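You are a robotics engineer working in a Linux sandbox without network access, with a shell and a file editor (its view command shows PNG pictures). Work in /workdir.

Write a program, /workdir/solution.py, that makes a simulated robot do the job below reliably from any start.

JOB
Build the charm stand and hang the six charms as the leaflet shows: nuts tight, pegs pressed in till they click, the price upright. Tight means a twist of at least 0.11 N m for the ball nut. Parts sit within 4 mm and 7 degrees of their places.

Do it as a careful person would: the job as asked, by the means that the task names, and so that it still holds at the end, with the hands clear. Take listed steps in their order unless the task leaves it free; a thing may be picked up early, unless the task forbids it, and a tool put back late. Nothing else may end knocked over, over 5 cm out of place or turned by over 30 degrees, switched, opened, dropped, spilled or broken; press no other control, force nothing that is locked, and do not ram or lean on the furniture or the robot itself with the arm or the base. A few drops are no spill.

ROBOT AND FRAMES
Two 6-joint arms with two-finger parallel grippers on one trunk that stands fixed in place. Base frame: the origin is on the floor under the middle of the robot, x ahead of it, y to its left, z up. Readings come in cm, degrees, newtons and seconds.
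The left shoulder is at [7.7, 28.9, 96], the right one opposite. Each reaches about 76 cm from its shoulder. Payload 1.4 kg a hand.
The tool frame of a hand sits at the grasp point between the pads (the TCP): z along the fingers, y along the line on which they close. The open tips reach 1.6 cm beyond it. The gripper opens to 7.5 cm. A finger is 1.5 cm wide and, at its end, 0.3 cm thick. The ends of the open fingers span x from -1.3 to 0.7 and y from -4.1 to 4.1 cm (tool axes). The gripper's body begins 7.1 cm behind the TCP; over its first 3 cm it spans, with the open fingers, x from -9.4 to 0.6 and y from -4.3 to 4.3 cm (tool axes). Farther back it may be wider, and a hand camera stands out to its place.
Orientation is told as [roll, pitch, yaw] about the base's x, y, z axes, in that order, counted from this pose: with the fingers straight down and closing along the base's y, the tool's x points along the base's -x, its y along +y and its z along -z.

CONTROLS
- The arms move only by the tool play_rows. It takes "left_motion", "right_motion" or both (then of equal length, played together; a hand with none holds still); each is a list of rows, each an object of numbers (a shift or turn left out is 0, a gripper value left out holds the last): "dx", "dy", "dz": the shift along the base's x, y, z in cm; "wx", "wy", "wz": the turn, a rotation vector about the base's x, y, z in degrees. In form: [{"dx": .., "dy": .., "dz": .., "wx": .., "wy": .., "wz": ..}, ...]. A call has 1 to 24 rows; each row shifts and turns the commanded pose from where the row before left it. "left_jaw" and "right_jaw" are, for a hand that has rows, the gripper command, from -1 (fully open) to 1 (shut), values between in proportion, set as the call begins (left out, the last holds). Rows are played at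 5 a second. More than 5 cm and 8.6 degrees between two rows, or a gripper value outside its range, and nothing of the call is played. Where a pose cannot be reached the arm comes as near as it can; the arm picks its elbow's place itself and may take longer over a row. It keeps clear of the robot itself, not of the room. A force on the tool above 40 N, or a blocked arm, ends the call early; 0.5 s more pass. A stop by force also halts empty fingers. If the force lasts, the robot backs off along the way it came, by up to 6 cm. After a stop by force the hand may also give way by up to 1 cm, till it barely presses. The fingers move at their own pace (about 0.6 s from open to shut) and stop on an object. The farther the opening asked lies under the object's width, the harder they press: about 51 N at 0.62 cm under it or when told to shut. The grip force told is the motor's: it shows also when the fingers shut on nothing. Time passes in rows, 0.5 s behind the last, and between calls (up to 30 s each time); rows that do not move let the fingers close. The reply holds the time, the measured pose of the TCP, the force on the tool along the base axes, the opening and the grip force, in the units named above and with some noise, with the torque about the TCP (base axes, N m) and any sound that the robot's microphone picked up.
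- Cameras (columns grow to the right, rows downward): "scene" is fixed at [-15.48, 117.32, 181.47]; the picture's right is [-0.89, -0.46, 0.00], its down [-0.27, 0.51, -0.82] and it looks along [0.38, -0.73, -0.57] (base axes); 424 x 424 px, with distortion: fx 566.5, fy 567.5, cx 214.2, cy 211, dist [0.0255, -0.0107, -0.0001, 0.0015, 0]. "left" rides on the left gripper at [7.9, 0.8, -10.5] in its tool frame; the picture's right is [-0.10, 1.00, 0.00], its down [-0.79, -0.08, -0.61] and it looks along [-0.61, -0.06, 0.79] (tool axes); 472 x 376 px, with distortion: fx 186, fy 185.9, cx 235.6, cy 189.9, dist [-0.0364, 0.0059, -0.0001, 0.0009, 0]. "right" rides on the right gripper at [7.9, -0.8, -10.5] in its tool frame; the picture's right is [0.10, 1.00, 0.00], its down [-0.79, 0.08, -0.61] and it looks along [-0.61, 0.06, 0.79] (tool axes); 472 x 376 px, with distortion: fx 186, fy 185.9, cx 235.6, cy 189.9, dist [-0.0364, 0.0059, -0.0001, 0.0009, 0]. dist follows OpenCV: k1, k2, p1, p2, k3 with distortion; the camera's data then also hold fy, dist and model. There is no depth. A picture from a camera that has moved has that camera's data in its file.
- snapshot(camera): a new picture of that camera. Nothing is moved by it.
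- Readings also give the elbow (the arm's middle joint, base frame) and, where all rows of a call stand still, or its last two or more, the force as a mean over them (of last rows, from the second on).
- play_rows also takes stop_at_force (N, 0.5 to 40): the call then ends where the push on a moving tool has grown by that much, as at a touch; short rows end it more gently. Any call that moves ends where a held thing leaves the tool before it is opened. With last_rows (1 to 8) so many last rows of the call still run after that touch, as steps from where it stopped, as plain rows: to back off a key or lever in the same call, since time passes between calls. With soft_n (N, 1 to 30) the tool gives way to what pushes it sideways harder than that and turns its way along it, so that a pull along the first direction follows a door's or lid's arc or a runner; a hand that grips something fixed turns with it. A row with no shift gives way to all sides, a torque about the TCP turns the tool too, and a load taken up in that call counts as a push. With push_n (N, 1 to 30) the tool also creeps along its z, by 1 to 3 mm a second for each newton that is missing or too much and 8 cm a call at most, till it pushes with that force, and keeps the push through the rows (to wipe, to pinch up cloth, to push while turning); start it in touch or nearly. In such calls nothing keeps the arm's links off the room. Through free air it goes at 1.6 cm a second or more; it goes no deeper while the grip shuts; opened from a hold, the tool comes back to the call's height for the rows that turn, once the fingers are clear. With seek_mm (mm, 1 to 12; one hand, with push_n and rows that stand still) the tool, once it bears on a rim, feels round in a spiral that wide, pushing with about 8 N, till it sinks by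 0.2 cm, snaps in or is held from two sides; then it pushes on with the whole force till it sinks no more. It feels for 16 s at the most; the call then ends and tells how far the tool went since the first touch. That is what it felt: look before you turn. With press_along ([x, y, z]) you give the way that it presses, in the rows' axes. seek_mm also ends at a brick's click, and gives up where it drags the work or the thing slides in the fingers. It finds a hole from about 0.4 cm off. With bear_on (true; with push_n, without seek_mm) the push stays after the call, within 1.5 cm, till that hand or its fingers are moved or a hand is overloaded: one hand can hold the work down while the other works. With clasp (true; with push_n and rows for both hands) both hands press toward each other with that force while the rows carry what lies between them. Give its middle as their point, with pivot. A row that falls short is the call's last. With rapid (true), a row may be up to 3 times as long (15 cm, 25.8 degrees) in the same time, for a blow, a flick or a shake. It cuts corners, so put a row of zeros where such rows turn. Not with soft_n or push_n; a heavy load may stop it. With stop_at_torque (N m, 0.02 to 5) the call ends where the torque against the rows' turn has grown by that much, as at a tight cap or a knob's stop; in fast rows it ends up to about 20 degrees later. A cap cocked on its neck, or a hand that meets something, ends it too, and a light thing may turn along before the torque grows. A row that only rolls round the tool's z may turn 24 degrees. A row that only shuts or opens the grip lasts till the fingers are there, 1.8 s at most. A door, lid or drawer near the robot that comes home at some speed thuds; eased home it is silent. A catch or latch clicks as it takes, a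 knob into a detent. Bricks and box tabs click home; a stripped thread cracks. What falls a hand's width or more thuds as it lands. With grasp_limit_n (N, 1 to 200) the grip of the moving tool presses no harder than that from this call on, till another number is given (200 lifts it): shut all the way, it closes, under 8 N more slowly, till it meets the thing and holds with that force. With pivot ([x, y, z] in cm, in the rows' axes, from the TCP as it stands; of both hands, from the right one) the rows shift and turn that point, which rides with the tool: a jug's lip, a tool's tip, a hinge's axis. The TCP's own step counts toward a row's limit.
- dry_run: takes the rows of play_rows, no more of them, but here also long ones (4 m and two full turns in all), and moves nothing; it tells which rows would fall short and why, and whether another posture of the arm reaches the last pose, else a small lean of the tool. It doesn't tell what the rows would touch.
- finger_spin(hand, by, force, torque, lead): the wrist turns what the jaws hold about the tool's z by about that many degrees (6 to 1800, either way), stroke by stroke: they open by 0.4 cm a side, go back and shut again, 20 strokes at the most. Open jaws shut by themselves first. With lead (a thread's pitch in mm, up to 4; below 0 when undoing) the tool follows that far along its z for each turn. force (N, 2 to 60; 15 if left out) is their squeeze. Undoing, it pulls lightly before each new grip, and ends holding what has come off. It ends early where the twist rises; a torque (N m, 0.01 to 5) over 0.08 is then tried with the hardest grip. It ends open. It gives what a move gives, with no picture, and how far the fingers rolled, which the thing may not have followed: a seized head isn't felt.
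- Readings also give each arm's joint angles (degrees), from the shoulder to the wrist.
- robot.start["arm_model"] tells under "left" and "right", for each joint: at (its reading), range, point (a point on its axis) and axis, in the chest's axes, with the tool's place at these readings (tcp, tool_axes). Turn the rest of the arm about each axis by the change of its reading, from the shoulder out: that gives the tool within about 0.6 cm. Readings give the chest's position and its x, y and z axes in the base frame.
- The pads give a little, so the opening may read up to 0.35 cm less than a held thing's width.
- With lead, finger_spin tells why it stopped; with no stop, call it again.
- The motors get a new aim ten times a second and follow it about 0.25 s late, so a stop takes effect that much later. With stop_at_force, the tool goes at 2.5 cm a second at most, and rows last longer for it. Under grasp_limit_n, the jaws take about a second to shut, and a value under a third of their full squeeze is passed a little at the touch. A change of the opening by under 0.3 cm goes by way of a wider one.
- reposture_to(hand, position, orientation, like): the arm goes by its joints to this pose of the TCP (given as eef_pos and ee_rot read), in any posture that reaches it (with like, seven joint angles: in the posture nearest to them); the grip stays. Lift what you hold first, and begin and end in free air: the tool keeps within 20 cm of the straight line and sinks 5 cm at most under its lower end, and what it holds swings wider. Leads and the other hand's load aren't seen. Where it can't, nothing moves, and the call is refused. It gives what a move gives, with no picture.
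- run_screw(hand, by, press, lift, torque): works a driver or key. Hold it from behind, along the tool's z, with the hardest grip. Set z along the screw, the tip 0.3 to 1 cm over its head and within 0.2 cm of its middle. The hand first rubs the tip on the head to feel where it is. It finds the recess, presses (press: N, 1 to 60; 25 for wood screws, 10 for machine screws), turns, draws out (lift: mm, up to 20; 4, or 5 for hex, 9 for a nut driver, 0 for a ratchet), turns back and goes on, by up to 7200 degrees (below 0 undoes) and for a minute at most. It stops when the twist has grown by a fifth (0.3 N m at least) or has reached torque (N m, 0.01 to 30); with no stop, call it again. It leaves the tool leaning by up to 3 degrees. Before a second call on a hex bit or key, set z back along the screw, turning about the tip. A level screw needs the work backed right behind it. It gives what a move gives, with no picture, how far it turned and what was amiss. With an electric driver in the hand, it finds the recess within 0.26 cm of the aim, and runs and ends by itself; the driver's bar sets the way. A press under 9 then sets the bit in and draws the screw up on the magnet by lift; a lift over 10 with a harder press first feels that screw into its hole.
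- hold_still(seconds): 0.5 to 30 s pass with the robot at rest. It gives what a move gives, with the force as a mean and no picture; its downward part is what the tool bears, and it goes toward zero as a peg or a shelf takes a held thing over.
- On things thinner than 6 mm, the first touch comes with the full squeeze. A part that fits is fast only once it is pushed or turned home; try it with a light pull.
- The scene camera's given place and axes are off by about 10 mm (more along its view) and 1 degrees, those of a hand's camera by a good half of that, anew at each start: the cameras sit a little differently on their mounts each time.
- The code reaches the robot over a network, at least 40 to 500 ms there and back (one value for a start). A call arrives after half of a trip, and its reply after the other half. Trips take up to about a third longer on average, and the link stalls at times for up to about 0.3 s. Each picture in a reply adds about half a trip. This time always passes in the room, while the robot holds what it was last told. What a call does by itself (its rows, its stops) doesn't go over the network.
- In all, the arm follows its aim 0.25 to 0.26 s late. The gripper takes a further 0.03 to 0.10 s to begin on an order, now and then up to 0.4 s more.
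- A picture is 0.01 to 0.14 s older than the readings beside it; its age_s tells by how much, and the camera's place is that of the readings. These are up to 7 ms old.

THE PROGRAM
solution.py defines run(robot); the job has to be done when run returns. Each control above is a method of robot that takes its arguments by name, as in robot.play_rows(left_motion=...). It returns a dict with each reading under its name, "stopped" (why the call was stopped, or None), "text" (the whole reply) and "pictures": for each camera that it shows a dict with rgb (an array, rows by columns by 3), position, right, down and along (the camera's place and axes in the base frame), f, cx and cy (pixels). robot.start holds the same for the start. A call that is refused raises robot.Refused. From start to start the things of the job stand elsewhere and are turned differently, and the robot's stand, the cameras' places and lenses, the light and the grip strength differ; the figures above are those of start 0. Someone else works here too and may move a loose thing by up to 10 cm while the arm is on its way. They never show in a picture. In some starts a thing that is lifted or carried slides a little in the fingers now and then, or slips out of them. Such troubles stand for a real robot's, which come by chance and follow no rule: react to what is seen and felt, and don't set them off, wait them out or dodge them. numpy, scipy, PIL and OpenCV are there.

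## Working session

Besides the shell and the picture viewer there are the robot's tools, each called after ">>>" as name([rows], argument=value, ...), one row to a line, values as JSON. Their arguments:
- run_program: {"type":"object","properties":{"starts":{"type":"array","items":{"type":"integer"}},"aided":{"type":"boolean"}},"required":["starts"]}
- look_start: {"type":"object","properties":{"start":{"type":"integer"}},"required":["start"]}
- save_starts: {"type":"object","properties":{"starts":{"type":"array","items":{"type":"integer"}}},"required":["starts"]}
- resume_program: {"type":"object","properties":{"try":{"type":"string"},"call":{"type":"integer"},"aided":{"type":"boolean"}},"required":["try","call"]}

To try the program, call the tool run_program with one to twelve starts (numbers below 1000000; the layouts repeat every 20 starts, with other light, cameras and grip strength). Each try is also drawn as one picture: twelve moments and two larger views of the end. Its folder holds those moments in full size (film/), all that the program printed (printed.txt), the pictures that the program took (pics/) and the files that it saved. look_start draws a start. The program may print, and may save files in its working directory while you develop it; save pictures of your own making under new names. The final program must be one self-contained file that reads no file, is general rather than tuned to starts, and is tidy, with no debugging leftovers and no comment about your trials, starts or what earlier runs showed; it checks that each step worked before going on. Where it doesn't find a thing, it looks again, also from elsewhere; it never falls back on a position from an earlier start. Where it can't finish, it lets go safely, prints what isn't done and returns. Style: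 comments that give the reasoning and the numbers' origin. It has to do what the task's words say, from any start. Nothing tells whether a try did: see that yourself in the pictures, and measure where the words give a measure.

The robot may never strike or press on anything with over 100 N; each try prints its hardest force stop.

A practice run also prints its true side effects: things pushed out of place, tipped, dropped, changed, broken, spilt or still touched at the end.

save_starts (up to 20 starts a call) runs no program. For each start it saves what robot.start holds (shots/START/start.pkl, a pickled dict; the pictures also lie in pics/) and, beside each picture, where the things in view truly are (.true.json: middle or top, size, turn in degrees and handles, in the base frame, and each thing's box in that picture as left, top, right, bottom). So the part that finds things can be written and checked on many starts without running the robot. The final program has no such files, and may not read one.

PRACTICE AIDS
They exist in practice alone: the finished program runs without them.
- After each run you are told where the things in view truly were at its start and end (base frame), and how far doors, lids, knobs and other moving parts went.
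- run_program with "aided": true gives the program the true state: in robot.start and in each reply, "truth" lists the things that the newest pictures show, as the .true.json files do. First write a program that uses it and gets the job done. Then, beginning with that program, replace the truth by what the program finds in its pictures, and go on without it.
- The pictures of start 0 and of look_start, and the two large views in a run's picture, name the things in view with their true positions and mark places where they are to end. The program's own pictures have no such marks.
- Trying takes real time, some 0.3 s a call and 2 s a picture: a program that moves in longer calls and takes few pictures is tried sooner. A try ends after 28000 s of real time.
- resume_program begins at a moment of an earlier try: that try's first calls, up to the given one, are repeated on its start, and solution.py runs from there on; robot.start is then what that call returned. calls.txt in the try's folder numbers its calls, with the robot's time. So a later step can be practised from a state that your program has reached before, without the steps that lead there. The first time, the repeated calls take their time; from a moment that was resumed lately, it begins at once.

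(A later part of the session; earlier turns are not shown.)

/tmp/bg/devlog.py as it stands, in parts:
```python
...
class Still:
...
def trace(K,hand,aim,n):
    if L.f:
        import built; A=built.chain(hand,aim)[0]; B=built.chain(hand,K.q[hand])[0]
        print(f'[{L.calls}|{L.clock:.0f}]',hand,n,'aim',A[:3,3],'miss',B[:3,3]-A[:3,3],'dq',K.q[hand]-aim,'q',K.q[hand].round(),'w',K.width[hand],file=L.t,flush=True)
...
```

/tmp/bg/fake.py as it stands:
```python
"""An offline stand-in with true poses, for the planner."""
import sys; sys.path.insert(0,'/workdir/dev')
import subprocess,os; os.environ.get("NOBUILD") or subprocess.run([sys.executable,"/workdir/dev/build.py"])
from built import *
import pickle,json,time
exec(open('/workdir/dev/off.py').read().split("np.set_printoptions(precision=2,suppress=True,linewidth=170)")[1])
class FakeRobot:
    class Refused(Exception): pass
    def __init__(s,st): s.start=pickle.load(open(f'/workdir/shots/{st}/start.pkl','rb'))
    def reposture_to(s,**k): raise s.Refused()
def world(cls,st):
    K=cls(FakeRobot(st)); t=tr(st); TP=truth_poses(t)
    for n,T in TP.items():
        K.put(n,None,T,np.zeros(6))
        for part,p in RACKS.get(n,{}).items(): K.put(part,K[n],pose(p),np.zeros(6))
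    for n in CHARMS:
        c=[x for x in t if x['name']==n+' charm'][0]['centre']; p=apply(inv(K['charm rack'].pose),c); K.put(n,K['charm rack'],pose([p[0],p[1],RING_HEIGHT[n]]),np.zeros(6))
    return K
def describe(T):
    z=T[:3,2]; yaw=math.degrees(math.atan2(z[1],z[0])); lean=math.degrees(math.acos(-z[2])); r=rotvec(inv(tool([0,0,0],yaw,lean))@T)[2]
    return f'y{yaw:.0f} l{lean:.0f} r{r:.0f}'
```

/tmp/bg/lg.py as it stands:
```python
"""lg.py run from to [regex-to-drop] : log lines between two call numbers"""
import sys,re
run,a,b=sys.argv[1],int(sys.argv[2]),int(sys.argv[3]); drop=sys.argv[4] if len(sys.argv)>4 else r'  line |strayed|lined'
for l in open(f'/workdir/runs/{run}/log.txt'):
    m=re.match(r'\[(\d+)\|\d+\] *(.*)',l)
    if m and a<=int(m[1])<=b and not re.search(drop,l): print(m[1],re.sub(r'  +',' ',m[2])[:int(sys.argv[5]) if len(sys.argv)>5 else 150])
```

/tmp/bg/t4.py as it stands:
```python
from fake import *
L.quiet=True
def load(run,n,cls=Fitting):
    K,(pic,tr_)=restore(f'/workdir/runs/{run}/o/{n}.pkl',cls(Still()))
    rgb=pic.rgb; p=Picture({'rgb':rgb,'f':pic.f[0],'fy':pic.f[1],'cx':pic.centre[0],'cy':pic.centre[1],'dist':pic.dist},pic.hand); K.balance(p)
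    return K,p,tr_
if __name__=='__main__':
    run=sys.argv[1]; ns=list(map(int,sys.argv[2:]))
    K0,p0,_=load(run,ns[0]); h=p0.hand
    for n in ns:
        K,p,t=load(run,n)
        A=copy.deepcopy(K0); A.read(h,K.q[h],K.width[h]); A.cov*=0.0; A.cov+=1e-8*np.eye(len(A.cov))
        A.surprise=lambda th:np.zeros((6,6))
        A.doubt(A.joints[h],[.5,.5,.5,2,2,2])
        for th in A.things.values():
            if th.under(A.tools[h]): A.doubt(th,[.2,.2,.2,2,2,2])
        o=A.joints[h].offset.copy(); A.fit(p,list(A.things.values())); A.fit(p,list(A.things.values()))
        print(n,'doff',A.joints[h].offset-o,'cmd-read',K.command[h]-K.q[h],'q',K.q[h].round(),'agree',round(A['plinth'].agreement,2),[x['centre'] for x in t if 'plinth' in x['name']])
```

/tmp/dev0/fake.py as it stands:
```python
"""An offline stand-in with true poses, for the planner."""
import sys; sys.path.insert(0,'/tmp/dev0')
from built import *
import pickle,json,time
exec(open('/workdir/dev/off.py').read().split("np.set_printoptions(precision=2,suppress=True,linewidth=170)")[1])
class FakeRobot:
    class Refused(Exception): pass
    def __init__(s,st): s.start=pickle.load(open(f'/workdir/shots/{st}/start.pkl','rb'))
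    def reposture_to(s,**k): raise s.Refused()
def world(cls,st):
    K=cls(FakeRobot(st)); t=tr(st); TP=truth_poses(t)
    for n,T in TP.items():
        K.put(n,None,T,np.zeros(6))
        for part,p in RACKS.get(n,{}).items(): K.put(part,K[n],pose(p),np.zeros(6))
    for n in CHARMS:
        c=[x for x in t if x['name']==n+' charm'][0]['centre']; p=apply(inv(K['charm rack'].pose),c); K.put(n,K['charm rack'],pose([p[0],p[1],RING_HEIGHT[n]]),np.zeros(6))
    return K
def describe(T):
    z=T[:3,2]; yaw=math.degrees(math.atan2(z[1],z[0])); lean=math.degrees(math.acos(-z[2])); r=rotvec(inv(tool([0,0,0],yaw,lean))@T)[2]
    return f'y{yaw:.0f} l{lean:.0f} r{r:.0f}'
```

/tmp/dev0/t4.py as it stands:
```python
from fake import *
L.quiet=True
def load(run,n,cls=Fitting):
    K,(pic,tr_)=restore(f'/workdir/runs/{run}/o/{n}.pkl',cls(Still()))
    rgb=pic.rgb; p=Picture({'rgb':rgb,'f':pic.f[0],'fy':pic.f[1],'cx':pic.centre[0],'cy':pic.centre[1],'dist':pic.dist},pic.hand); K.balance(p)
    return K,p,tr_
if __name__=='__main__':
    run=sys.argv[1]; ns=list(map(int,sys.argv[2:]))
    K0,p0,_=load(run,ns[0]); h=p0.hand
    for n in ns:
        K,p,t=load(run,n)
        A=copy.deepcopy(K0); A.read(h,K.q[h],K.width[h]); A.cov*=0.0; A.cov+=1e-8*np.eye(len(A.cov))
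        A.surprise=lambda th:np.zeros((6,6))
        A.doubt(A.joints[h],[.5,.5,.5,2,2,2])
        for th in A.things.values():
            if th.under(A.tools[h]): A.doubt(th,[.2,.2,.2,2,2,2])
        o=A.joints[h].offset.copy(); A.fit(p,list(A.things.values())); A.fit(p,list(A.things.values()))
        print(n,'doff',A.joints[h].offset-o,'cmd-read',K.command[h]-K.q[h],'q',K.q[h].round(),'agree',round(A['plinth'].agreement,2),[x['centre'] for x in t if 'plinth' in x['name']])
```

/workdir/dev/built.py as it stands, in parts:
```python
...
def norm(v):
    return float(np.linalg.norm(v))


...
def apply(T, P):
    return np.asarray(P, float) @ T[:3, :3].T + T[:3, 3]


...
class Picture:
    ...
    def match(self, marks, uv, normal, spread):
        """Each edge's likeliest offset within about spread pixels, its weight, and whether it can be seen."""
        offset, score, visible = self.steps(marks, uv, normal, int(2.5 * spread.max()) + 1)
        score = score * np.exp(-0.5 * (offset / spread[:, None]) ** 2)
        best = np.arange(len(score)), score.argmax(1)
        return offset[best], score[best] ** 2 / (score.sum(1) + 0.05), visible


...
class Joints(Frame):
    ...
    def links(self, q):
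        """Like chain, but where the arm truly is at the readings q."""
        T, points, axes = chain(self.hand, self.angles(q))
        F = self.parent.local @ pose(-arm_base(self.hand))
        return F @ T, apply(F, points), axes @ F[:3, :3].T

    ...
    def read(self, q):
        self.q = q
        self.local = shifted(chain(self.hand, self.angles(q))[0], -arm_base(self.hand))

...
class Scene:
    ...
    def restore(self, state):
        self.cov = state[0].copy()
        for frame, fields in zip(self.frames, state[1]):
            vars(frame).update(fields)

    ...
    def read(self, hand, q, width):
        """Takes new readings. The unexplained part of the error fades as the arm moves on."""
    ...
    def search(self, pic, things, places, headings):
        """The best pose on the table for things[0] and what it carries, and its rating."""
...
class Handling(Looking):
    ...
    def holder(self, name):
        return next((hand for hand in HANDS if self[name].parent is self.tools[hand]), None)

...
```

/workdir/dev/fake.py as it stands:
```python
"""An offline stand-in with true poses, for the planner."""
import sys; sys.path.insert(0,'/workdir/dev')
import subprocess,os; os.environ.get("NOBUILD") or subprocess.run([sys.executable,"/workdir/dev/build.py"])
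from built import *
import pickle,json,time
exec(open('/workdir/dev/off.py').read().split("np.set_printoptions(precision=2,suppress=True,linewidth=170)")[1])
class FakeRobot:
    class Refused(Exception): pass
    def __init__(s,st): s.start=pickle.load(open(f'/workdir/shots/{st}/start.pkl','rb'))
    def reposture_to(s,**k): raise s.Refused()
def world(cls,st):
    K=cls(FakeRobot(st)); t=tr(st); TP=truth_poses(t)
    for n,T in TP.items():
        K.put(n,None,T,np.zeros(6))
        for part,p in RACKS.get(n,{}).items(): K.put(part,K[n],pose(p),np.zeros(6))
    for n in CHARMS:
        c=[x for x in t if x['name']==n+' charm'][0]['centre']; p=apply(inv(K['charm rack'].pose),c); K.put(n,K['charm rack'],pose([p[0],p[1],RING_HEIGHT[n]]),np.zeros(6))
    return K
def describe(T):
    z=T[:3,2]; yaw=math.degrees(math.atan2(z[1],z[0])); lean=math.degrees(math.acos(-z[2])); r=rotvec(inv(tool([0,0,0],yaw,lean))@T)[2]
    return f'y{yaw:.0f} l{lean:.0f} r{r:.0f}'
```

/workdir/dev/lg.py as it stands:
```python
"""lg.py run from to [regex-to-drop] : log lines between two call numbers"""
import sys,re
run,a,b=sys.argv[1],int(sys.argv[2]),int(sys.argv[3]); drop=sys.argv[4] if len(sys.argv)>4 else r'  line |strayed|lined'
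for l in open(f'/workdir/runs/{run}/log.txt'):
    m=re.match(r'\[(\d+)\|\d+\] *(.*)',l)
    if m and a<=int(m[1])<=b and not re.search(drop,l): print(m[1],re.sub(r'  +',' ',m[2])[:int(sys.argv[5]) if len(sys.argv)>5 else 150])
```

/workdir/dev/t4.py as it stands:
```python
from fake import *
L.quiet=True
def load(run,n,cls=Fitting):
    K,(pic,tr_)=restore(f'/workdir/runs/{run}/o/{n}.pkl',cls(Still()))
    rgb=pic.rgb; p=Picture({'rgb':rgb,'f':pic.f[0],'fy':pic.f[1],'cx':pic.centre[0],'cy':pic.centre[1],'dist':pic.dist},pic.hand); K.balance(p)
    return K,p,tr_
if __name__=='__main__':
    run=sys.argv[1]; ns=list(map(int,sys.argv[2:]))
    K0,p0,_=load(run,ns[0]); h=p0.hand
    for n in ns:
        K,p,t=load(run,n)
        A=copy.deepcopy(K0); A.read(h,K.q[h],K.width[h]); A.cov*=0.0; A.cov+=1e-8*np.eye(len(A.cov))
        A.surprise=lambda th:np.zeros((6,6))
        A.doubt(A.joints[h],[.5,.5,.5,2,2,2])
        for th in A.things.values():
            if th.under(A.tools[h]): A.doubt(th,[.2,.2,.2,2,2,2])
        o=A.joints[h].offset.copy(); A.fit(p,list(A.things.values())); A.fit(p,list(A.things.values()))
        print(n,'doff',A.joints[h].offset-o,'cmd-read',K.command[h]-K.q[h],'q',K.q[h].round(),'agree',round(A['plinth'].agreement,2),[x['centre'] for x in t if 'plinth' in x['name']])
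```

```bash
cd /workdir/dev; cat > mv.py <<'E'
"""moves of the plinth: mv.py RUN..."""
from t4 import *
import re,sys,pickle
class U(pickle.Unpickler):
    def persistent_load(s,k): return None
for run in sys.argv[1:]:
    lines=open(f'/workdir/runs/{run}/log.txt').read().split('\n'); last=None; step=''; ctx=[]; print('==',run)
    for l in lines:
        m=re.match(r'\[(\d+)\|(\d+)\] (.*)',l)
        if not m: continue
        t=m[3].strip()
        if t.startswith('STEP'): step=t[5:]
        if t.startswith(('snapped','pressed','rubbed','drawn','FAILED','PECK','DRAWN','PLACED','touched')): ctx.append(t.split()[0]+(' '+t.split()[1] if t[0] in 'sp' else ''))
        if t.startswith('LOOK') and (step.startswith(('peg','draw')) or last is None or int(t.split()[1])%4==0):
            n=int(t.split()[1])
            try: T=U(open(f'/workdir/runs/{run}/o/{n}.pkl','rb')).load()[1][1]
            except Exception as e: continue
            p=[x for x in T if 'plinth' in x['name']]
            if not p: continue
            p=np.array([*p[0]['centre'][:2],p[0]['yaw']+90])
            if last is None or norm(p[:2]-last[:2])>0.8 or abs(p[2]-last[2])>2.5: print(f' [{m[1]}] L{n} {step}: {p.round(1).tolist()}',' '.join(ctx[-3:])); last=p
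            ctx=ctx[-3:] if not t.startswith('PLACED') else []
E
python3 mv.py 043_start116 043_start112 043_start111 043_start115 043_start109 043_start118 043_start100 2>&1 | cut -c1-130
```

```text
== 043_start116
 [5] L1 : [59.2, -0.3, 0.0] 
 [602] L156 right nut tight: [59.4, 0.1, 3.0] FAILED PECK PLACED
 [779] L203 peg 2: [64.3, -0.1, 23.0] touched rubbed pressed 7
 [1079] L304 flower: [64.5, 0.5, 20.0] PECK PLACED PLACED
== 043_start112
 [5] L1 : [62.1, -0.5, -3.0] 
 [53] L20 draw: [60.5, -1.6, 5.0] PECK PLACED
 [327] L92 left nut tight: [61.6, -1.3, 1.0] PLACED PECK PLACED
 [514] L124 right nut tight: [62.5, -1.3, 1.0] PLACED PECK PLACED
 [584] L149 draw: [60.2, -1.9, 8.0] DRAWN PECK PLACED
 [631] L165 peg 1: [62.7, -0.9, 17.0] DRAWN touched rubbed
 [664] L174 peg 1: [63.7, 2.6, 21.0] PECK touched rubbed
 [691] L180 peg 1: [62.6, 2.6, 18.0] drawn PECK touched
 [697] L182 peg 1: [61.6, 2.6, 14.0] touched rubbed FAILED
 [702] L184 peg 1: [43.5, 14.6, -30.0] touched rubbed FAILED
 [707] L186 peg 1: [44.3, 10.6, -30.0] touched rubbed FAILED
 [729] L190 peg 1: [45.0, 10.5, -25.0] rubbed FAILED touched
 [735] L193 peg 1: [45.7, 10.5, -20.0] FAILED touched rubbed
 [743] L197 peg 1: [45.7, 10.8, -16.0] rubbed pressed 7 drawn
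 [752] L201 peg 1: [44.7, 11.0, -14.0] pressed 7 drawn PECK
 [764] L203 draw: [45.9, 15.4, -10.0] PECK PLACED FAILED
 [771] L207 draw: [50.8, 14.5, -24.0] PECK PLACED FAILED
 [773] L208 draw: [52.2, 14.2, -21.0] PECK PLACED FAILED
 [781] L209 draw: [54.0, 13.6, -22.0] PLACED FAILED FAILED
 [904] L260 peg 3: [54.9, 13.1, -23.0] rubbed pressed 7 drawn
== 043_start111
 [5] L1 : [62.8, -3.5, 5.0] 
 [695] L171 peg 1: [65.8, 2.0, 12.0] touched rubbed pressed 7
 [727] L183 draw: [64.5, 1.7, 16.0] drawn PECK PLACED
 [788] L203 peg 2: [64.8, 2.9, 10.0] rubbed pressed 7 pressed 18
 [909] L244 draw: [60.8, 2.0, 17.0] drawn PECK PLACED
 [912] L246 draw: [59.6, 1.9, 16.0] drawn PECK PLACED
 [978] L264 peg 3: [59.4, 2.4, 20.0] rubbed pressed 7 pressed 18
 [1114] L302 peg 3: [58.8, 3.2, 25.0] rubbed pressed 7 pressed 18
 [1434] L402 peg 3: [59.7, 2.6, 24.0] PECK touched rubbed
== 043_start115
 [5] L1 : [66.0, -15.3, 4.0] 
 [56] L22 draw: [64.3, -14.6, -1.0] PECK PLACED
 [361] L92 left nut tight: [65.7, -14.4, -5.0] PLACED PECK PLACED
 [617] L146 draw: [58.5, -10.8, -13.0] PECK PECK PLACED
 [620] L148 draw: [57.7, -10.5, -15.0] PECK PECK PLACED
== 043_start109
 [5] L1 : [61.2, 3.1, -1.0] 
 [56] L22 draw: [58.7, 1.3, 12.0] PECK PLACED
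 [462] L148 price: [58.3, 2.0, 13.0] FAILED PECK PECK
== 043_start118
 [5] L1 : [65.3, -10.7, 0.0] 
 [50] L20 draw: [64.3, -4.7, 5.0] PECK PLACED
 [523] L128 right nut tight: [64.5, -3.8, 6.0] PECK PECK PLACED
 [545] L132 price: [64.2, -3.7, 3.0] PECK PECK PLACED
 [603] L154 peg 1: [65.0, -1.3, 8.0] PLACED touched rubbed
 [607] L156 peg 1: [66.3, 0.7, 13.0] touched rubbed pressed 7
 [637] L168 draw: [60.4, -0.8, 10.0] drawn PECK PLACED
 [640] L170 draw: [59.3, -1.3, 7.0] drawn PECK PLACED
 [722] L197 peg 2: [60.3, -1.8, 12.0] pressed 7 snapped 14 PECK
== 043_start100
 [5] L1 : [65.1, -6.6, 1.0] 
 [59] L20 draw: [60.8, -5.2, 4.0] PECK PLACED
 [62] L22 draw: [59.5, -5.1, 0.0] PECK PLACED
 [623] L149 peg 1: [60.9, -4.0, -7.0] pressed 7 snapped 14 PECK
 [715] L178 draw: [58.5, -4.6, -6.0] snapped 14 PECK PLACED
```

```bash
cd /workdir; python3 dev/lg.py 043_start116 764 783 'line |watch|LOOK' 200; grep -E "^\[(76[6-9]|77[0-9])\|" runs/043_start116/trace.txt | cut -c1-170; python3 dev/lg.py 043_start112 622 704 'line |watch|LOOK|strayed|slid' 200
```

```text
765 rubbed [ 0.01 -0.17 0.04] -0.01 [(62.0, 0.1, 89.5, -87.0, 89)]
772 surprise plinth 16.01 21.42 3.67
772 surprise kit rack 9.15 19.15 3.28
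772 surprise peg rack 2.63 9.41 3.52
772 pressed 7 [ 0.1 -0.09 0.07]
773 !! play_rows stopped in row 6 (left hand): the arm was blocked (hand on something outside); the commanded pose is now the measured one
776 !! play_rows stopped in row 10 (left hand): the arm was blocked (hand on something outside); the commanded pose is now the measured one
779 surprise kit rack 10.43 16.79 5.04
779 strayed? plinth 0.24 0.51 (4.823411225564751, 19.005809148024433)
779 surprise kit rack 10.42 16.21 4.93
779 BETTER plinth 107 286 [327 279] [64.36 -0.36]
780 surprise peg rack 0.93 5.48 4.15
780 pressed 18 [ 0.27 -0.72 0.12]
[766|1545] left 10 aim [62.34 17.02 94.01] miss [-0.01 -0.25 -0.17] dq [ 0.3   0.13  0.07 -0.18  0.24  0.19] q [  3.  49.  56.  35.  48. -11.] w 0.0
[768|1547] left 4 aim [62.87 15.9  91.32] miss [0.12 0.14 0.11] dq [-0.19  0.1  -0.32  0.05 -0.2  -0.08] q [  3.  52.  58.  30.  49. -10.] w 0.0
[769|1548] left 1 aim [62.87 15.91 91.33] miss [ 0.06  0.08 -0.05] dq [-0.08  0.09 -0.04 -0.09  0.01 -0.03] q [  4.  52.  59.  29.  49. -10.] w 0.0
624 rubbed [-0.09 0.27 0. ] 0.06 [(63.0, -1.5, 89.5, -80.0, 89)]
632 BETTER plinth 98 246 [235 229] [62.7 -0.69]
632 pressed 7 [-0.63 2.13 0.72]
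636 drawn [-1.48 2.43 0.8 ]
642 BETTER refit 17 238 [308 246] [62.69 -0.76]
642 PECK peg 3 0 [False] [ 0.01 -0. 0.01] [-0.09 0.27 0. ] [(64.9, -0.2, 89.5, -73.0, 90), (50.1, 6.2, 75.8, -89.0, 90)]
644 lined [-0.76 -0.26 0.03] [0.06 0.08 0.06] elbow 70.61
655 touched [ 0.28 0.17 -0.15]
658 surprise plinth 2.24 7.12 10.01
658 surprise rail 2.46 6.96 6.21
658 surprise kit rack 4.08 9.97 5.73
658 rubbed [0.68 0.56 0.41] -0.87 [(65.1, -0.2, 89.5, -73.0, 89)]
660 surprise plinth 12.32 17.9 7.21
660 surprise peg 3 0.9 6.05 8.08
665 surprise kit rack 10.42 14.49 3.74
665 surprise kit rack 12.96 17.06 4.4
665 BETTER plinth 57 282 [276 257] [63.78 2.79]
665 pressed 7 [-0.32 -0.44 -0.5 ]
669 surprise peg rack 8.74 16.1 5.07
669 surprise charm rack 6.18 12.37 6.63
669 drawn [-0.31 -0.56 -0.61]
674 surprise peg 3 1.8 5.99 6.99
674 PECK peg 3 1 [False] [-0.04 -0.04 0.05] [0.68 0.56 0.41] [(64.9, 3.2, 89.5, -71.0, 91), (50.1, 6.2, 75.8, -89.0, 90)]
684 lined [-0.23 -0.37 0.07] [0.12 0.17 0.11] elbow 73.68
689 touched [0.59 0.14 0.08]
692 rubbed [ 0.54 -0.35 0.11] -0.44 [(65.0, 3.3, 89.5, -72.0, 89)]
692 FAILED press_peg (1,) no room to back the rail press_peg>enter>poke>press
697 surprise plinth 9.63 18.83 23.67
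699 !! play_rows heard: thud
703 peg plans [[4.8, 4.1, 3.8, 3.4, 3.4, 5.7], [4.0, 2.9, 3.5, 3.8, 3.9, 5.7]] [[3.1, 2.6, 2.9, 0.0, 2.9, 3.2], [2.7, 2.8, 2.9, 9.0, 2.8, 3.1]]
703 PLAN peg 3 left 0 [-5.28 0.85 0.43] [ 0.8 -0.5 -0.34] NoneType [np.float64(0.704943940045958)]
```

```bash
cd /workdir/dev; cat t4.py | head -30; cat > pr.py <<'E'
"""presses: pr.py RUNPREFIX"""
from t4 import *
import re,sys,pickle,glob
L.quiet=True
fresh=Job(Still())
for d in sorted(glob.glob(f'/workdir/runs/{sys.argv[1]}_start*')):
    lines=[(int(m[1]),m[3].strip()) for m in (re.match(r'\[(\d+)\|(\d+)\] (.*)',l) for l in open(d+'/log.txt')) if m]
    tr=[(int(m[1]),m[2],np.array(m[3].split(),float),np.array(m[4].split(),float)) for m in (re.match(r'\[(\d+)\|\d+\] (\w+) \d+ aim \[(.*?)\] .* q \[(.*?)\]',l) for l in open(d+'/trace.txt')) if m]
    out=[]; look=0
    def tru(n):
        K,(p,T)=restore(f'{d}/o/{n}.pkl',fresh); p=[x for x in T if 'plinth' in x['name']]; return K,(np.array([*p[0]['centre'][:2],p[0]['yaw']]) if p else np.full(3,np.nan))
    for i,(c,t) in enumerate(lines):
        if t.startswith('LOOK'): look=int(t.split()[1])
        if t.startswith('rubbed'):
            j=next((j for j in range(i+1,len(lines)) if lines[j][1].startswith(('PECK','FAILED'))),None)
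            if j is None: continue
            ev=[(lines[k][0],lines[k][1]) for k in range(i,j) if lines[k][1].startswith(('snapped','pressed'))]
            if not ev: out.append('nohook'); continue
            K,a=tru(look); nxt=next((int(x.split()[1]) for _,x in lines[j:] if x.startswith('LOOK')),look); _,b=tru(nxt)
            n=[n for n in K.things if K.holder(n)]
            if not n: continue
            n=n[0]; h=K.holder(n); R=inv(K['rail'].pose); y=(R@K[n].pose)[1,3]
            aim=[x for x in tr if x[1]==OTHER[h] and x[0]<=ev[0][0]][-1]; T=R@K.joints[OTHER[h]].links(aim[3])[0]; y2=apply(R,aim[2])[1]
            e=b-a; out.append(f"h{2.5-y/4.6+1:.0f}{h[0]} a{(y2-y)*SIDE[OTHER[h]]:.0f} e{aim[3][2]:.0f} "+''.join(x[0]+x.split()[1] for _,x in ev)+(f' MOVE{norm(e[:2]):.1f}/{e[2]:.0f}' if norm(e[:2])>.7 or abs(e[2])>2 else ''))
    print(d[-3:],' | '.join(out))
E
python3 pr.py 043
```

```text
from fake import *
L.quiet=True
def load(run,n,cls=Fitting):
    K,(pic,tr_)=restore(f'/workdir/runs/{run}/o/{n}.pkl',cls(Still()))
    rgb=pic.rgb; p=Picture({'rgb':rgb,'f':pic.f[0],'fy':pic.f[1],'cx':pic.centre[0],'cy':pic.centre[1],'dist':pic.dist},pic.hand); K.balance(p)
    return K,p,tr_
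if __name__=='__main__':
    run=sys.argv[1]; ns=list(map(int,sys.argv[2:]))
    K0,p0,_=load(run,ns[0]); h=p0.hand
    for n in ns:
        K,p,t=load(run,n)
        A=copy.deepcopy(K0); A.read(h,K.q[h],K.width[h]); A.cov*=0.0; A.cov+=1e-8*np.eye(len(A.cov))
        A.surprise=lambda th:np.zeros((6,6))
        A.doubt(A.joints[h],[.5,.5,.5,2,2,2])
        for th in A.things.values():
            if th.under(A.tools[h]): A.doubt(th,[.2,.2,.2,2,2,2])
        o=A.joints[h].offset.copy(); A.fit(p,list(A.things.values())); A.fit(p,list(A.things.values()))
        print(n,'doff',A.joints[h].offset-o,'cmd-read',K.command[h]-K.q[h],'q',K.q[h].round(),'agree',round(A['plinth'].agreement,2),[x['centre'] for x in t if 'plinth' in x['name']])
100 h6l a4 e48 p7s14 MOVE1.1/-6 | h1l a2 e37 p7p18 | h1l a2 e37 p7s14 | h2r a2 e48 p7p18 | h2r a-2 e37 p7s14 | h3r a2 e40 p7s14 | h4l a1 e52 p7s14 | h5l a-3 e68 p7p18 | h5l a-3 e67 p7p18 | h5l a-2 e64 p7p18 | h5l a-2 e63 p7s14
101 h6l a-2 e57 p7s14 | h1l a2 e50 p7p18 | h1l a2 e45 p7 | h1l a1 e46 p7s14 | h5l a-2 e76 p7p18 | h5l a-2 e75 p7p18 | h5l a-1 e75 p7p18 | h5l a-2 e77 p7s14 | h4l a2 e61 p7s14 | h2r a-2 e78 p7s14 | h3r a1 e57 p7s14
103 h6r a2 e39 p7p18 | h6r a2 e41 p7s14 | h1l a1 e48 p7s18 | h5r a1 e42 p7p18 | h5r a2 e43 p7s14 | h4l a2 e39 p7s14 | h3r a1 e50 p7p18 | h3r a1 e55 p7s14 | h2r a-2 e68 p7s14
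107 h1l a2 e39 p7p18 | h1l a2 e41 p7s18 | h6l a-2 e41 p7s14 | h5l a-2 e69 p7s14 | h4l a1 e50 p7s14 | h3l a1 e41 p7s14 | h2r a-2 e65 p7s14
109 h1l a1 e57 p7s14 | h6r a2 e45 p7s14 | h2r a-2 e69 p7s14 | h3r a2 e57 p7p18 | h3r a1 e58 p7s14 | h4r a1 e44 p7s14 | h5l a2 e35 p7s14
111 h6l a4 e47 p7p18p7 MOVE6.6/8 | h5l a2 e34 p7p18p28 MOVE1.2/-7 | h5l a3 e49 p7 | nohook | h4l a2 e40 p7p7 | h5r a3 e41 p7p18p28 MOVE0.5/4 | h5r a1 e43 p7p18p28 | h5r a2 e48 p7 | h5r a1 e33 p7p18p28 MOVE0.5/3 | h5r a3 e53 p7 | h5r a3 e47 p7 | h5r a2 e42 p7 | h5r a2 e40 p7p18 | h5r a1 e41 p7p18 | nohook | h2r a-1 e88 p7 | h2r a-1 e81 p7p18 | h2r a-2 e82 p7 MOVE0.9/-1 | h2r a-0 e77 p7p18p28 | h2r a-1 e81 p7p18 | h2r a-1 e80 p7s18 | h5r a3 e56 p7p18
112 h6l a5 e39 p7 MOVE2.4/7 | h6l a4 e35 p7 MOVE3.5/1 | nohook | h4l a0 e43 p7p7 MOVE0.6/11 | h6r a2 e36 p7p7 MOVE1.0/-1 | h5r a2 e50 p7p7
113 h6r a1 e47 p7p18 MOVE0.8/2 | h6r a3 e41 p7s14 | h1l a0 e42 p7s18 | h2r a-2 e52 p7p18 | h2r a-1 e43 p7p18 | h2r a-2 e46 p7s14 | h3r a2 e37 p7s14 | h4l a0 e79 p7s14 | h5l a1 e85 p7s14
114 h6l a-2 e60 p7s14 | h1l a1 e46 p7p18 | h1l a1 e48 p7s14 | h5l a-2 e82 p7s14 | h4l a1 e66 p7p18 | h4l a1 e63 p7s18 | h3l a1 e51 p7s18 | h2r a-3 e55 p7p18 | h2r a-2 e51 p7p18 | h2r a-2 e54 p7s14
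115 h6r a2 e37 p7s14
116 h6r a3 e46 p7s14 | h1r a5 e59 p7p18 MOVE4.9/20 | h1r a-2 e44 p7p18 | h1r a-2 e48 p7s18 | h5l a1 e42 p7s14 | h4l a-0 e56 p7s14 | h3r a1 e46 p7s14 | h2r a1 e48 p7s18
118 h6l a5 e42 p7p18p7 MOVE4.9/9 | h1r a-1 e44 p7p18 | h1r a5 e66 p7s14 MOVE1.1/6 | h2r a-1 e59 p7s14 | h3r a2 e50 p7p18 | h3r a2 e51 p7p18 | h3r a1 e56 p7s14
```

```bash
cd /workdir; grep -h -E "DRAWN" runs/043_start*/log.txt | cut -c1-150; python3 dev/lg.py 043_start115 608 634 'line |watch|slid' 170;  python3 dev/lg.py 043_start118 628 645 'line |watch|slid' 170
```

```text
[68|105] DRAWN plinth [65.12 -6.87] 1.27 [59.12 -5.87] -1.73 [59.56 -5.4 ] -0.23 [(59.5, -5.1, 74.9, -90.0, 0)]
[724|1520] DRAWN plinth [60.8  -4.01] -8.14 [57.8  -5.01] -5.14 [58.53 -5.09] -6.61 [(58.5, -4.6, 74.9, -96.0, 0)]
[66|98] DRAWN plinth [63.71  1.66] 9.55 [60.71  0.66] 15.55 [61.55  0.84] 17.62 [(61.2, 0.8, 74.9, -73.0, 0)]
[669|1340] DRAWN kit rack [50.8  28.03] 7.39 [49.2  25.43] 13.39 [49.91 25.85] 14.19 []
[59|89] DRAWN plinth [59.51 -3.7 ] -8.61 [57.51 -3.7 ] -2.61 [57.94 -3.85] -1.11 [(57.8, -3.1, 74.9, -91.0, 0)]
[795|1561] DRAWN plinth [57.75 -1.4 ] -7.33 [55.75 -1.4 ] -1.33 [56.14 -1.61] -1.81 [(56.0, -0.9, 74.9, -91.0, 0)]
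[65|106] DRAWN plinth [61.31  3.13] -0.82 [58.31  1.13] 11.18 [58.67  1.38] 12.34 [(58.6, 1.2, 74.9, -78.0, 0)]
[624|1370] DRAWN kit rack [58.44 26.42] -0.75 [55.45 23.46] 20.25 [55.65 23.26] 19.24 []
[736|1537] DRAWN plinth [65.52  2.39] 12.66 [64.52  2.39] 18.66 [64.05  1.89] 18.04 [(64.2, 1.9, 74.9, -73.0, 0)]
[918|1837] DRAWN plinth [64.79  2.86] 10.43 [58.79  0.86] 13.43 [59.37  1.95] 16.35 [(59.6, 1.9, 74.9, -74.0, 0)]
[62|98] DRAWN plinth [62.01 -0.27] -2.21 [60.01 -2.27] 3.79 [60.46 -1.61] 5.56 [(60.5, -1.6, 74.9, -85.0, 0)]
[545|1301] DRAWN kit rack [51.21 25.31] -1.78 [47.77 24.01] 7.22 [48.7  23.89] 7.16 []
[593|1375] DRAWN plinth [62.4  -1.23] 0.21 [59.4  -2.23] 6.21 [60.05 -1.87] 8.28 [(60.1, -1.9, 74.9, -82.0, 0)]
[62|103] DRAWN plinth [ 66.06 -15.85] 4.65 [ 64.06 -14.85] -1.35 [ 64.32 -15.14] -0.9 [(64.3, -14.5, 74.9, -91.0, 0)]
[564|1276] DRAWN kit rack [51.93  9.08] 5.23 [49.43  8.23] 11.23 [50.04  8.36] 11.1 []
[626|1370] DRAWN plinth [ 65.86 -15.  ] -6.31 [ 57.86 -11.  ] -15.31 [ 57.97 -11.26] -14.85 [(57.7, -10.5, 74.9, -105.0, 0)]
[59|89] DRAWN plinth [ 65.26 -10.49] 0.98 [64.26 -3.49] 3.98 [64.1  -4.06] 4.8 [(64.0, -4.2, 74.9, -86.0, 0)]
[646|1317] DRAWN plinth [66.37  0.54] 13.24 [58.37 -2.46] 4.24 [59.42 -1.26] 6.94 [(59.3, -1.3, 74.9, -83.0, 0)]
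610 LOOK 144 left 
610 CHECK post 0 95 0.99
612 LOOK 145 left 
612 CHECK post 0 93 0.99
614 at grip [ 0.04 0.13 -0.1 ] [-0.22 0.04 0.12]
617 strayed? kit rack 0.0 0.16 (3.731760458040265, 15.512491738521303)
617 LOOK 146 left header:0.00/37
618 strayed? kit rack 0.1 0.4 (2.6311148394696664, 6.442980157640723)
618 strayed? peg rack 0.02 0.44 (2.207635348233162, 5.231822145788161)
618 LOOK 147 right kitrack:0.41/27 pegrack:0.04/25 peg1:0.29/7 peg2:0.17/6 peg3:0.08/12 peg4:0.15/13 peg5:0.22/18
620 strayed? kit rack 0.0 0.15 (2.5903915294954425, 4.803135563094193)
620 LOOK 148 left header:0.00/26
621 strayed? kit rack 0.0 0.41 (3.5232657170536967, 8.96317920319119)
621 strayed? peg rack 0.05 0.43 (3.389070456938948, 7.380772971035813)
621 LOOK 149 right kitrack:0.32/28 header:0.52/21 pegrack:0.06/18 peg1:0.14/7 peg3:0.10/10 peg4:0.07/14 peg5:0.00/18
625 surprise kit rack 6.84 11.73 3.72
625 strayed? kit rack 0.0 0.21 (6.11300602846825, 22.67111894665575)
625 LOOK 150 left kitrack:0.00/17 header:0.53/96
626 strayed? kit rack 0.22 0.41 (2.31309838619093, 6.650435928706665)
626 strayed? peg rack 0.11 0.44 (3.5244691764556024, 7.004558135746095)
626 LOOK 151 right plinth:0.59/54 kitrack:0.44/27 pegrack:0.05/19 peg1:0.14/7 peg3:0.10/10 peg4:0.12/16 peg5:0.06/18 house:0.50/8
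626 DRAWN plinth [ 65.86 -15. ] -6.31 [ 57.86 -11. ] -15.31 [ 57.97 -11.26] -14.85 [(57.7, -10.5, 74.9, -105.0, 0)]
626 DONE draw 61 s cpu 82
626 CHECKPOINT draw call 626
626 STEP peg 1
626 peg plans [[3.5, 3.5, 3.5, 3.5, 3.5, 5.7], [6.3, 3.6, 4.3, 4.6, 5.3, 6.4]] [[9.0, 9.0, 9.0, 9.0, 9.0, 9.0], [9.0, 9.0, 9.0, 9.0, 9.0, 2.3]]
626 FAILED press_peg (1,) no way to hold it press_peg>fetch>chain_of
631 surprise kit rack 15.78 20.79 32.77
631 LOOK 152 left 
632 strayed? peg rack 0.09 0.45 (3.8377702687298423, 6.443767869616427)
632 BETTER peg rack 11 73 [113 60] [ 49.49 -18.68]
632 LOOK 153 right peg0:0.38/8 peg1:0.30/10 peg2:0.10/10 peg3:0.30/10 peg4:0.24/17
634 strayed? peg rack 0.49 0.41 (0.10453935318902455, 0.220414952926361)
634 strayed? charm rack 0.48 0.43 (0.32542369661023457, 0.18064872114082353)
634 LOOK 154 left peg0:0.43/7 peg2:0.38/8 peg3:0.38/8 peg4:0.38/8 flower:0.50/6
628 DONE peg 1 171 s cpu 89
628 CHECKPOINT peg_1 call 628
628 STEP draw
631 strayed? kit rack 0.0 0.32 (3.926532310191939, 2.3101801440179104)
631 LOOK 166 left header:0.51/147 peg2:0.00/6 rail:0.35/92 nut0:0.08/13
631 CHECK post 0 80 0.75
633 surprise kit rack 9.46 18.38 21.18
633 LOOK 167 left kitrack:0.29/7 peg2:0.00/6 rail:0.38/82 nut0:0.00/11
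633 CHECK post 0 83 0.72
634 at grip [0.1 0.1 0.01] [-0.02 -0.08 -0.06]
637 surprise kit rack 15.08 20.73 11.18
637 LOOK 168 left kitrack:0.42/26
638 LOOK 169 right header:0.50/16 peg0:0.40/10 peg5:0.58/19
640 LOOK 170 left nut0:0.43/7
641 LOOK 171 right peg0:0.44/9 peg1:0.40/10 peg5:0.58/19
645 LOOK 172 left peg2:0.00/13
```

```bash
cd /workdir; for s in 114 100; do a=$(grep "STEP star" runs/043_start$s/log.txt | sed 's/\[\([0-9]*\).*/\1/'); b=$(grep "STEP cloud" runs/043_start$s/log.txt | sed 's/\[\([0-9]*\).*/\1/'); python3 dev/lg.py 043_start$s $a $b 'line |watch|slid|LOOK|surprise|CHECK|strayed|at grip' 150; done; grep -h askew runs/043_start*/log.txt | awk '{printf "%s ", $3}'
```

```text
1092 DONE peg 6 577 s cpu 164
1092 STEP star
1092 askew 0.0
1092 PLAN star right 0.38 [-0.56 0. 0.23] [ 0.87 0. -0.5 ] NoneType []
1099 clasp star right 2.71 of 2.8
1101 PICKED star 69 0.86 3.66
1101 PLAN star right 0 [0.25 0.03 0.22] [ 0.9 -0.02 -0.44] Grip []
1110 clasp star left 0.76 of 0.8
1115 PLAN star left 0 [-0. -0.63 -3.93] [-0. 0.65 0.76] Grip []
1124 clasp star right 2.71 of 2.8
1129 PLAN star right 0 [-0.45 0.03 0.03] [1. 0. 0.04] NoneType [np.float64(1.0290428811333525)]
1139 ring [-0.81 0.17 -0.02]
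1144 ring [ 1.18 -0.02 -0.16]
1147 ring [ 0.11 0.02 -0. ]
1153 PLACED star 89 0.73 [0.02 0.11 0. ] [ 1.5 0.06 -0.18] [(55.3, 9.4, 87.0, -97.0, 4)] [(55.1, -2.1, 74.9, -93.0, 0)]
1153 DONE star 178 s cpu 173
1153 STEP flower
1153 askew 0.0
1153 PLAN flower right 0.86 [-0.45 0. 0.41] [ 0.64 0. -0.77] NoneType []
1161 clasp flower right 2.71 of 2.8
1163 PICKED flower 59 0.78 3.52
1163 PLAN flower right 0 [-0.31 -0. 0.5 ] [ 0.63 0. -0.78] NoneType [np.float64(2.801440071385561)]
1171 ring [-0.55 -0.1 -0.14]
1174 ring [ 1.28 -0.05 -0.06]
1180 ring [-0.41 -0.19 -0.93]
1180 FAILED hang ('flower',) the ring isn't round the peg hang
1187 lenient route 0.15 0
1190 askew 0.0
1190 PLAN flower right 0 [-0.27 -0. 0.44] [ 0.64 -0. -0.77] NoneType [np.float64(2.001352696258472)]
1197 ring [-0.66 -0.17 -0.05]
1200 ring [ 1.36 -0.04 -0.07]
1203 ring [ 0.07 0.12 -0.03]
1210 PLACED flower 90 0.64 [-0.13 0.03 -0.02] [ 0.46 -0.13 0.03] [(54.2, 4.8, 86.9, -92.0, 1)] [(54.6, -2.1, 74.9, -92.0, 0)]
1210 DONE flower 113 s cpu 185
1210 STEP cloud
1210 askew 0.0
1210 PLAN cloud right 0.3 [-0.45 0. 0.41] [ 0.64 0. -0.77] NoneType []
1054 DONE peg 6 610 s cpu 148
1054 STEP star
1054 askew 0.0
1054 PLAN star right 0.3 [-0.59 0. 0.13] [ 0.94 0. -0.34] NoneType []
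1061 clasp star right 2.72 of 2.8
1063 PICKED star 73 0.84 3.61
1063 PLAN star right 0 [0.39 0.02 0.32] [ 0.97 -0.02 -0.26] Grip []
1073 clasp star left 0.78 of 0.8
1077 PLAN star left 0 [ 0.01 -0.47 -3.77] [0. 0.75 0.66] Grip []
1086 clasp star right 2.72 of 2.8
1091 PLAN star right 0 [-0.43 0.01 0.11] [ 0.99 -0. -0.12] NoneType [np.float64(1.0719157415819687)]
1101 ring [-1.82 0.17 -0.2 ]
1104 ring [ 1.11 -0.22 -0.14]
1107 ring [-0.48 -0.01 -0.25]
1114 PLACED star 94 0.7 [ 0.79 0.01 -0.06] [ 0.05 -0. -0.41] [(59.7, 6.3, 87.0, -97.0, 1)] [(58.2, -5.0, 74.9, -96.0, 0)]
1114 DONE star 194 s cpu 158
1114 STEP flower
1114 askew 0.0
1114 PLAN flower right 0.36 [-0.56 0. 0.23] [ 0.87 0. -0.5 ] NoneType []
1115 lenient route 0.15 0
1123 clasp flower right 2.72 of 2.8
1125 PICKED flower 62 0.76 3.6
1125 PLAN flower right 0 [-0.56 0.02 0.15] [ 0.86 0.01 -0.51] NoneType [np.float64(0.5160266232159295)]
1132 ring [-0.5 -0.14 0.01]
1137 ring [ 1.21 -0.3 -0.21]
1142 ring [-0.06 0.09 0.01]
1149 PLACED flower 88 0.64 [ 0. 0.07 -0.08] [ 0.9 -0.05 -0.38] [(58.5, 2.0, 87.0, -97.0, 2)] [(58.2, -5.0, 74.9, -96.0, 0)]
1149 DONE flower 78 s cpu 166
1149 STEP cloud
1149 askew 0.0
1149 PLAN cloud right 0.3 [-0.51 0. 0.32] [ 0.77 0. -0.64] NoneType []
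0.0 0.0 0.0 0.0 0.0 0.0 0.0 0.0 0.0 0.0 0.0 0.0 0.0 0.0 0.0 0.0 0.0 0.0 0.0 0.0 0.0 0.0 0.0 0.0 0.0 0.0 0.0 0.0 0.0 0.0 0.0 0.0 0.0 0.0 0.0 0.0 0.0 0.0 0.0 0.0 0.0 0.0 0.0 0.0 0.0 0.0 0.0 0.0 0.0 0.0 
```

```bash
cd /workdir; python3 - <<'E'
import re,glob,numpy as np
for d in sorted(glob.glob('runs/043_start*')):
    out=[]
    for l in open(d+'/log.txt'):
        m=re.search(r'PLAN (star|flower|cloud|butterfly|tree|house) (\w)\w+ (\S+) \[(.*?)\] \[(.*?)\] (\w+) \[(.*)\]',l)
        if m:
            p=np.array(m[4].split(),float); z=np.array(m[5].split(),float)
            if m[3]!='0': d0=p@z
            else: last=f"{m[1][:2]}{m[2]} l{np.degrees(np.arccos(-z[2])):.0f} d{p@z-d0:+.1f} c{float(re.search(r'[0-9.]{3,}',m[7][10:])[0]) if m[7] else 9:.1f}"
        m=re.search(r'PLACED (star|flower|cloud|butterfly|tree|house) \d+ (\S+) \[(.*?)\] \[.*?\] \[\((.*?)\)\] \[\((.*?)\)\]',l)
        if m:
            c=np.array(m[4].split(','),float); P=np.array(m[5].split(','),float); a=np.radians(P[3]+90)
            x=(c[0]-P[0])*np.cos(a)+(c[1]-P[1])*np.sin(a)
            out.append(f"{last} x{x+0.5:+.1f}/{float(m[3].split()[0]):+.1f} y{c[3]-P[3]:+.0f}")
    if out: print(d[-3:],' | '.join(out))
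E
python3 dev/lg.py 043_start109 850 878 'line |watch|slid|surprise|strayed' 170;  python3 dev/lg.py 043_start109 340 344 'line |watch|slid|surprise|strayed' 170
```

```text
100 str l83 d+0.2 c1.1 x+0.8/+0.8 y-1 | flr l59 d+0.0 c0.5 x+0.1/+0.0 y-1 | clr l48 d-0.3 c0.2 x+0.4/+0.2 y+2 | bur l37 d-0.1 c0.3 x+0.2/+0.1 y+0 | trr l40 d-0.3 c0.1 x-0.1/-0.3 y+2 | hor l49 d-0.0 c0.2 x+0.0/-0.2 y+1
101 str l62 d+0.6 c4.3 x+0.1/+0.1 y-2 | flr l41 d+0.0 c1.5 x+0.1/-0.1 y+0 | clr l49 d-0.2 c0.2 x-0.1/-0.2 y+1 | bur l38 d-0.1 c0.5 x+0.3/+0.3 y+0 | trr l41 d-0.2 c0.1 x-0.1/-0.1 y+2 | hor l48 d-0.3 c0.3 x+0.0/-0.1 y+3
103 str l62 d+0.6 c4.2 x+0.1/-0.0 y+3 | flr l59 d+0.1 c0.7 x+0.0/-0.1 y+0 | clr l49 d-0.1 c0.6 x+0.3/+0.0 y+0 | bur l46 d-0.0 c1.2 x+0.1/+0.0 y+0 | trr l50 d-0.1 c0.3 x-0.2/-0.1 y+1 | hor l49 d-0.1 c0.5 x-0.2/-0.1 y+1
107 str l61 d+0.4 c3.3 x-0.1/-0.0 y+0 | flr l61 d-0.0 c0.4 x+0.2/+0.1 y+0 | clr l38 d-0.2 c2.6 x+0.3/+0.2 y+3 | bur l46 d-0.0 c0.2 x-0.0/-0.1 y+1 | trr l41 d-0.0 c0.5 x+0.1/+0.0 y+0 | hor l50 d-0.0 c0.4 x+0.3/+0.2 y+4
109 str l61 d+0.5 c3.1 x+0.3/+0.3 y+7 | flr l49 d+0.1 c1.5 x-0.1/-0.0 y+1
113 str l52 d+0.2 c1.0 x-0.1/-0.1 y+4 | flr l40 d-0.0 c0.3 x-0.2/-0.2 y+4 | clr l38 d-0.1 c0.1 x+0.2/+0.1 y+0 | bur l38 d+0.0 c0.3 x+0.1/+0.1 y+0 | trr l30 d+0.0 c0.3 x-0.1/-0.1 y+0 | hor l54 d-0.6 c0.3 x-0.2/-0.3 y+0
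114 str l92 d+0.2 c1.0 x+0.1/+0.0 y-4 | flr l40 d+0.1 c2.0 x-0.1/-0.1 y+0 | clr l38 d-0.2 c0.2 x+0.1/-0.0 y+0 | bur l36 d-0.2 c0.1 x+0.2/+0.1 y+1 | trr l40 d-0.1 c0.1 x-0.1/-0.2 y+3 | hor l54 d-0.8 c0.5 x-0.3/-0.5 y+1
116 str l61 d+0.4 c2.9 x+0.0/-0.2 y+9 | flr l49 d+0.0 c1.4 x+0.2/+0.1 y+1 | clr l49 d-0.1 c0.7 x-0.4/-0.6 y+8 | bur l59 d+0.1 c1.0 x+0.2/+0.1 y-1 | trr l50 d-0.2 c0.3 x-0.3/-0.2 y+0 | hor l49 d-0.0 c0.4 x-0.1/+0.0 y+2
118 str l61 d+0.3 c1.9 x+0.1/+0.0 y+3 | flr l49 d+0.1 c1.4 x+0.0/-0.1 y-2 | clr l49 d-0.1 c0.3 x+0.1/-0.0 y-1 | bur l47 d-0.0 c0.4 x+0.2/-0.0 y-2
852 LOOK 273 right cloud:0.41/17 nut1:0.00/13
852 CHECK cloud 17 0.41
854 LOOK 274 right plinth:0.53/36 house:0.31/26 nut1:0.00/13
854 CHECK cloud 17 0.65
855 at grip [-0.01 -0.1 0.11] [0.15 0.13 0.03]
856 clasp cloud right 2.7 of 2.8
858 LOOK 275 right cloud:0.93/41 nut1:0.00/13
858 PICKED cloud 41 0.93 3.61
858 PLAN cloud right 0 [-0.69 0.04 0.36] [ 0.73 0.01 -0.69] NoneType [np.float64(0.7734062066274472)]
859 !! play_rows stopped in row 10 (right hand): the held thing left the tool; the commanded pose is now the measured one
861 FAILED hang ('cloud',) stopped in row 10 (right hand): the held thing left the tool; the commanded pose is now the measured one hang>hover>bring>travel>glide>play
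865 LOOK 276 left peg1:0.48/29 peg2:0.46/13 peg3:0.50/6 peg5:0.43/7
866 LOOK 277 right peg0:0.55/20 peg3:0.54/26 peg5:0.52/27 rail:0.47/108 house:0.33/21 nut1:0.27/11
869 LOOK 278 left peg1:0.56/9 peg2:0.43/7
870 LOOK 279 right peg1:0.50/8 peg2:0.56/9 peg3:0.57/7 nut0:0.38/8 star:0.38/13 house:0.57/7 nut1:0.00/6
873 LOOK 280 left kitrack:0.00/10 peg1:0.54/28 rail:0.52/88 star:0.55/58 cloud:0.00/49
873 SHOWS cloud rail 49 0.0
875 LOOK 281 right butterfly:0.40/20 cloud:0.00/12
875 SHOWS cloud charm rack 12 0.0
877 LOOK 282 left peg1:0.30/10 peg2:0.56/25 peg3:0.48/25 peg4:0.50/20 star:0.58/36 cloud:0.00/8
877 SHOWS cloud charm rack 8 0.0
877 FAILED hang ('cloud',) the cloud is lost find
342 LOOK 96 left 
342 DONE left nut tight 713 s cpu 80
342 CHECKPOINT left_nut_tight call 342
342 STEP right nut on
342 FAILED start_nut ('nut 1',) no way to hold it start_nut>fetch>chain_of
```

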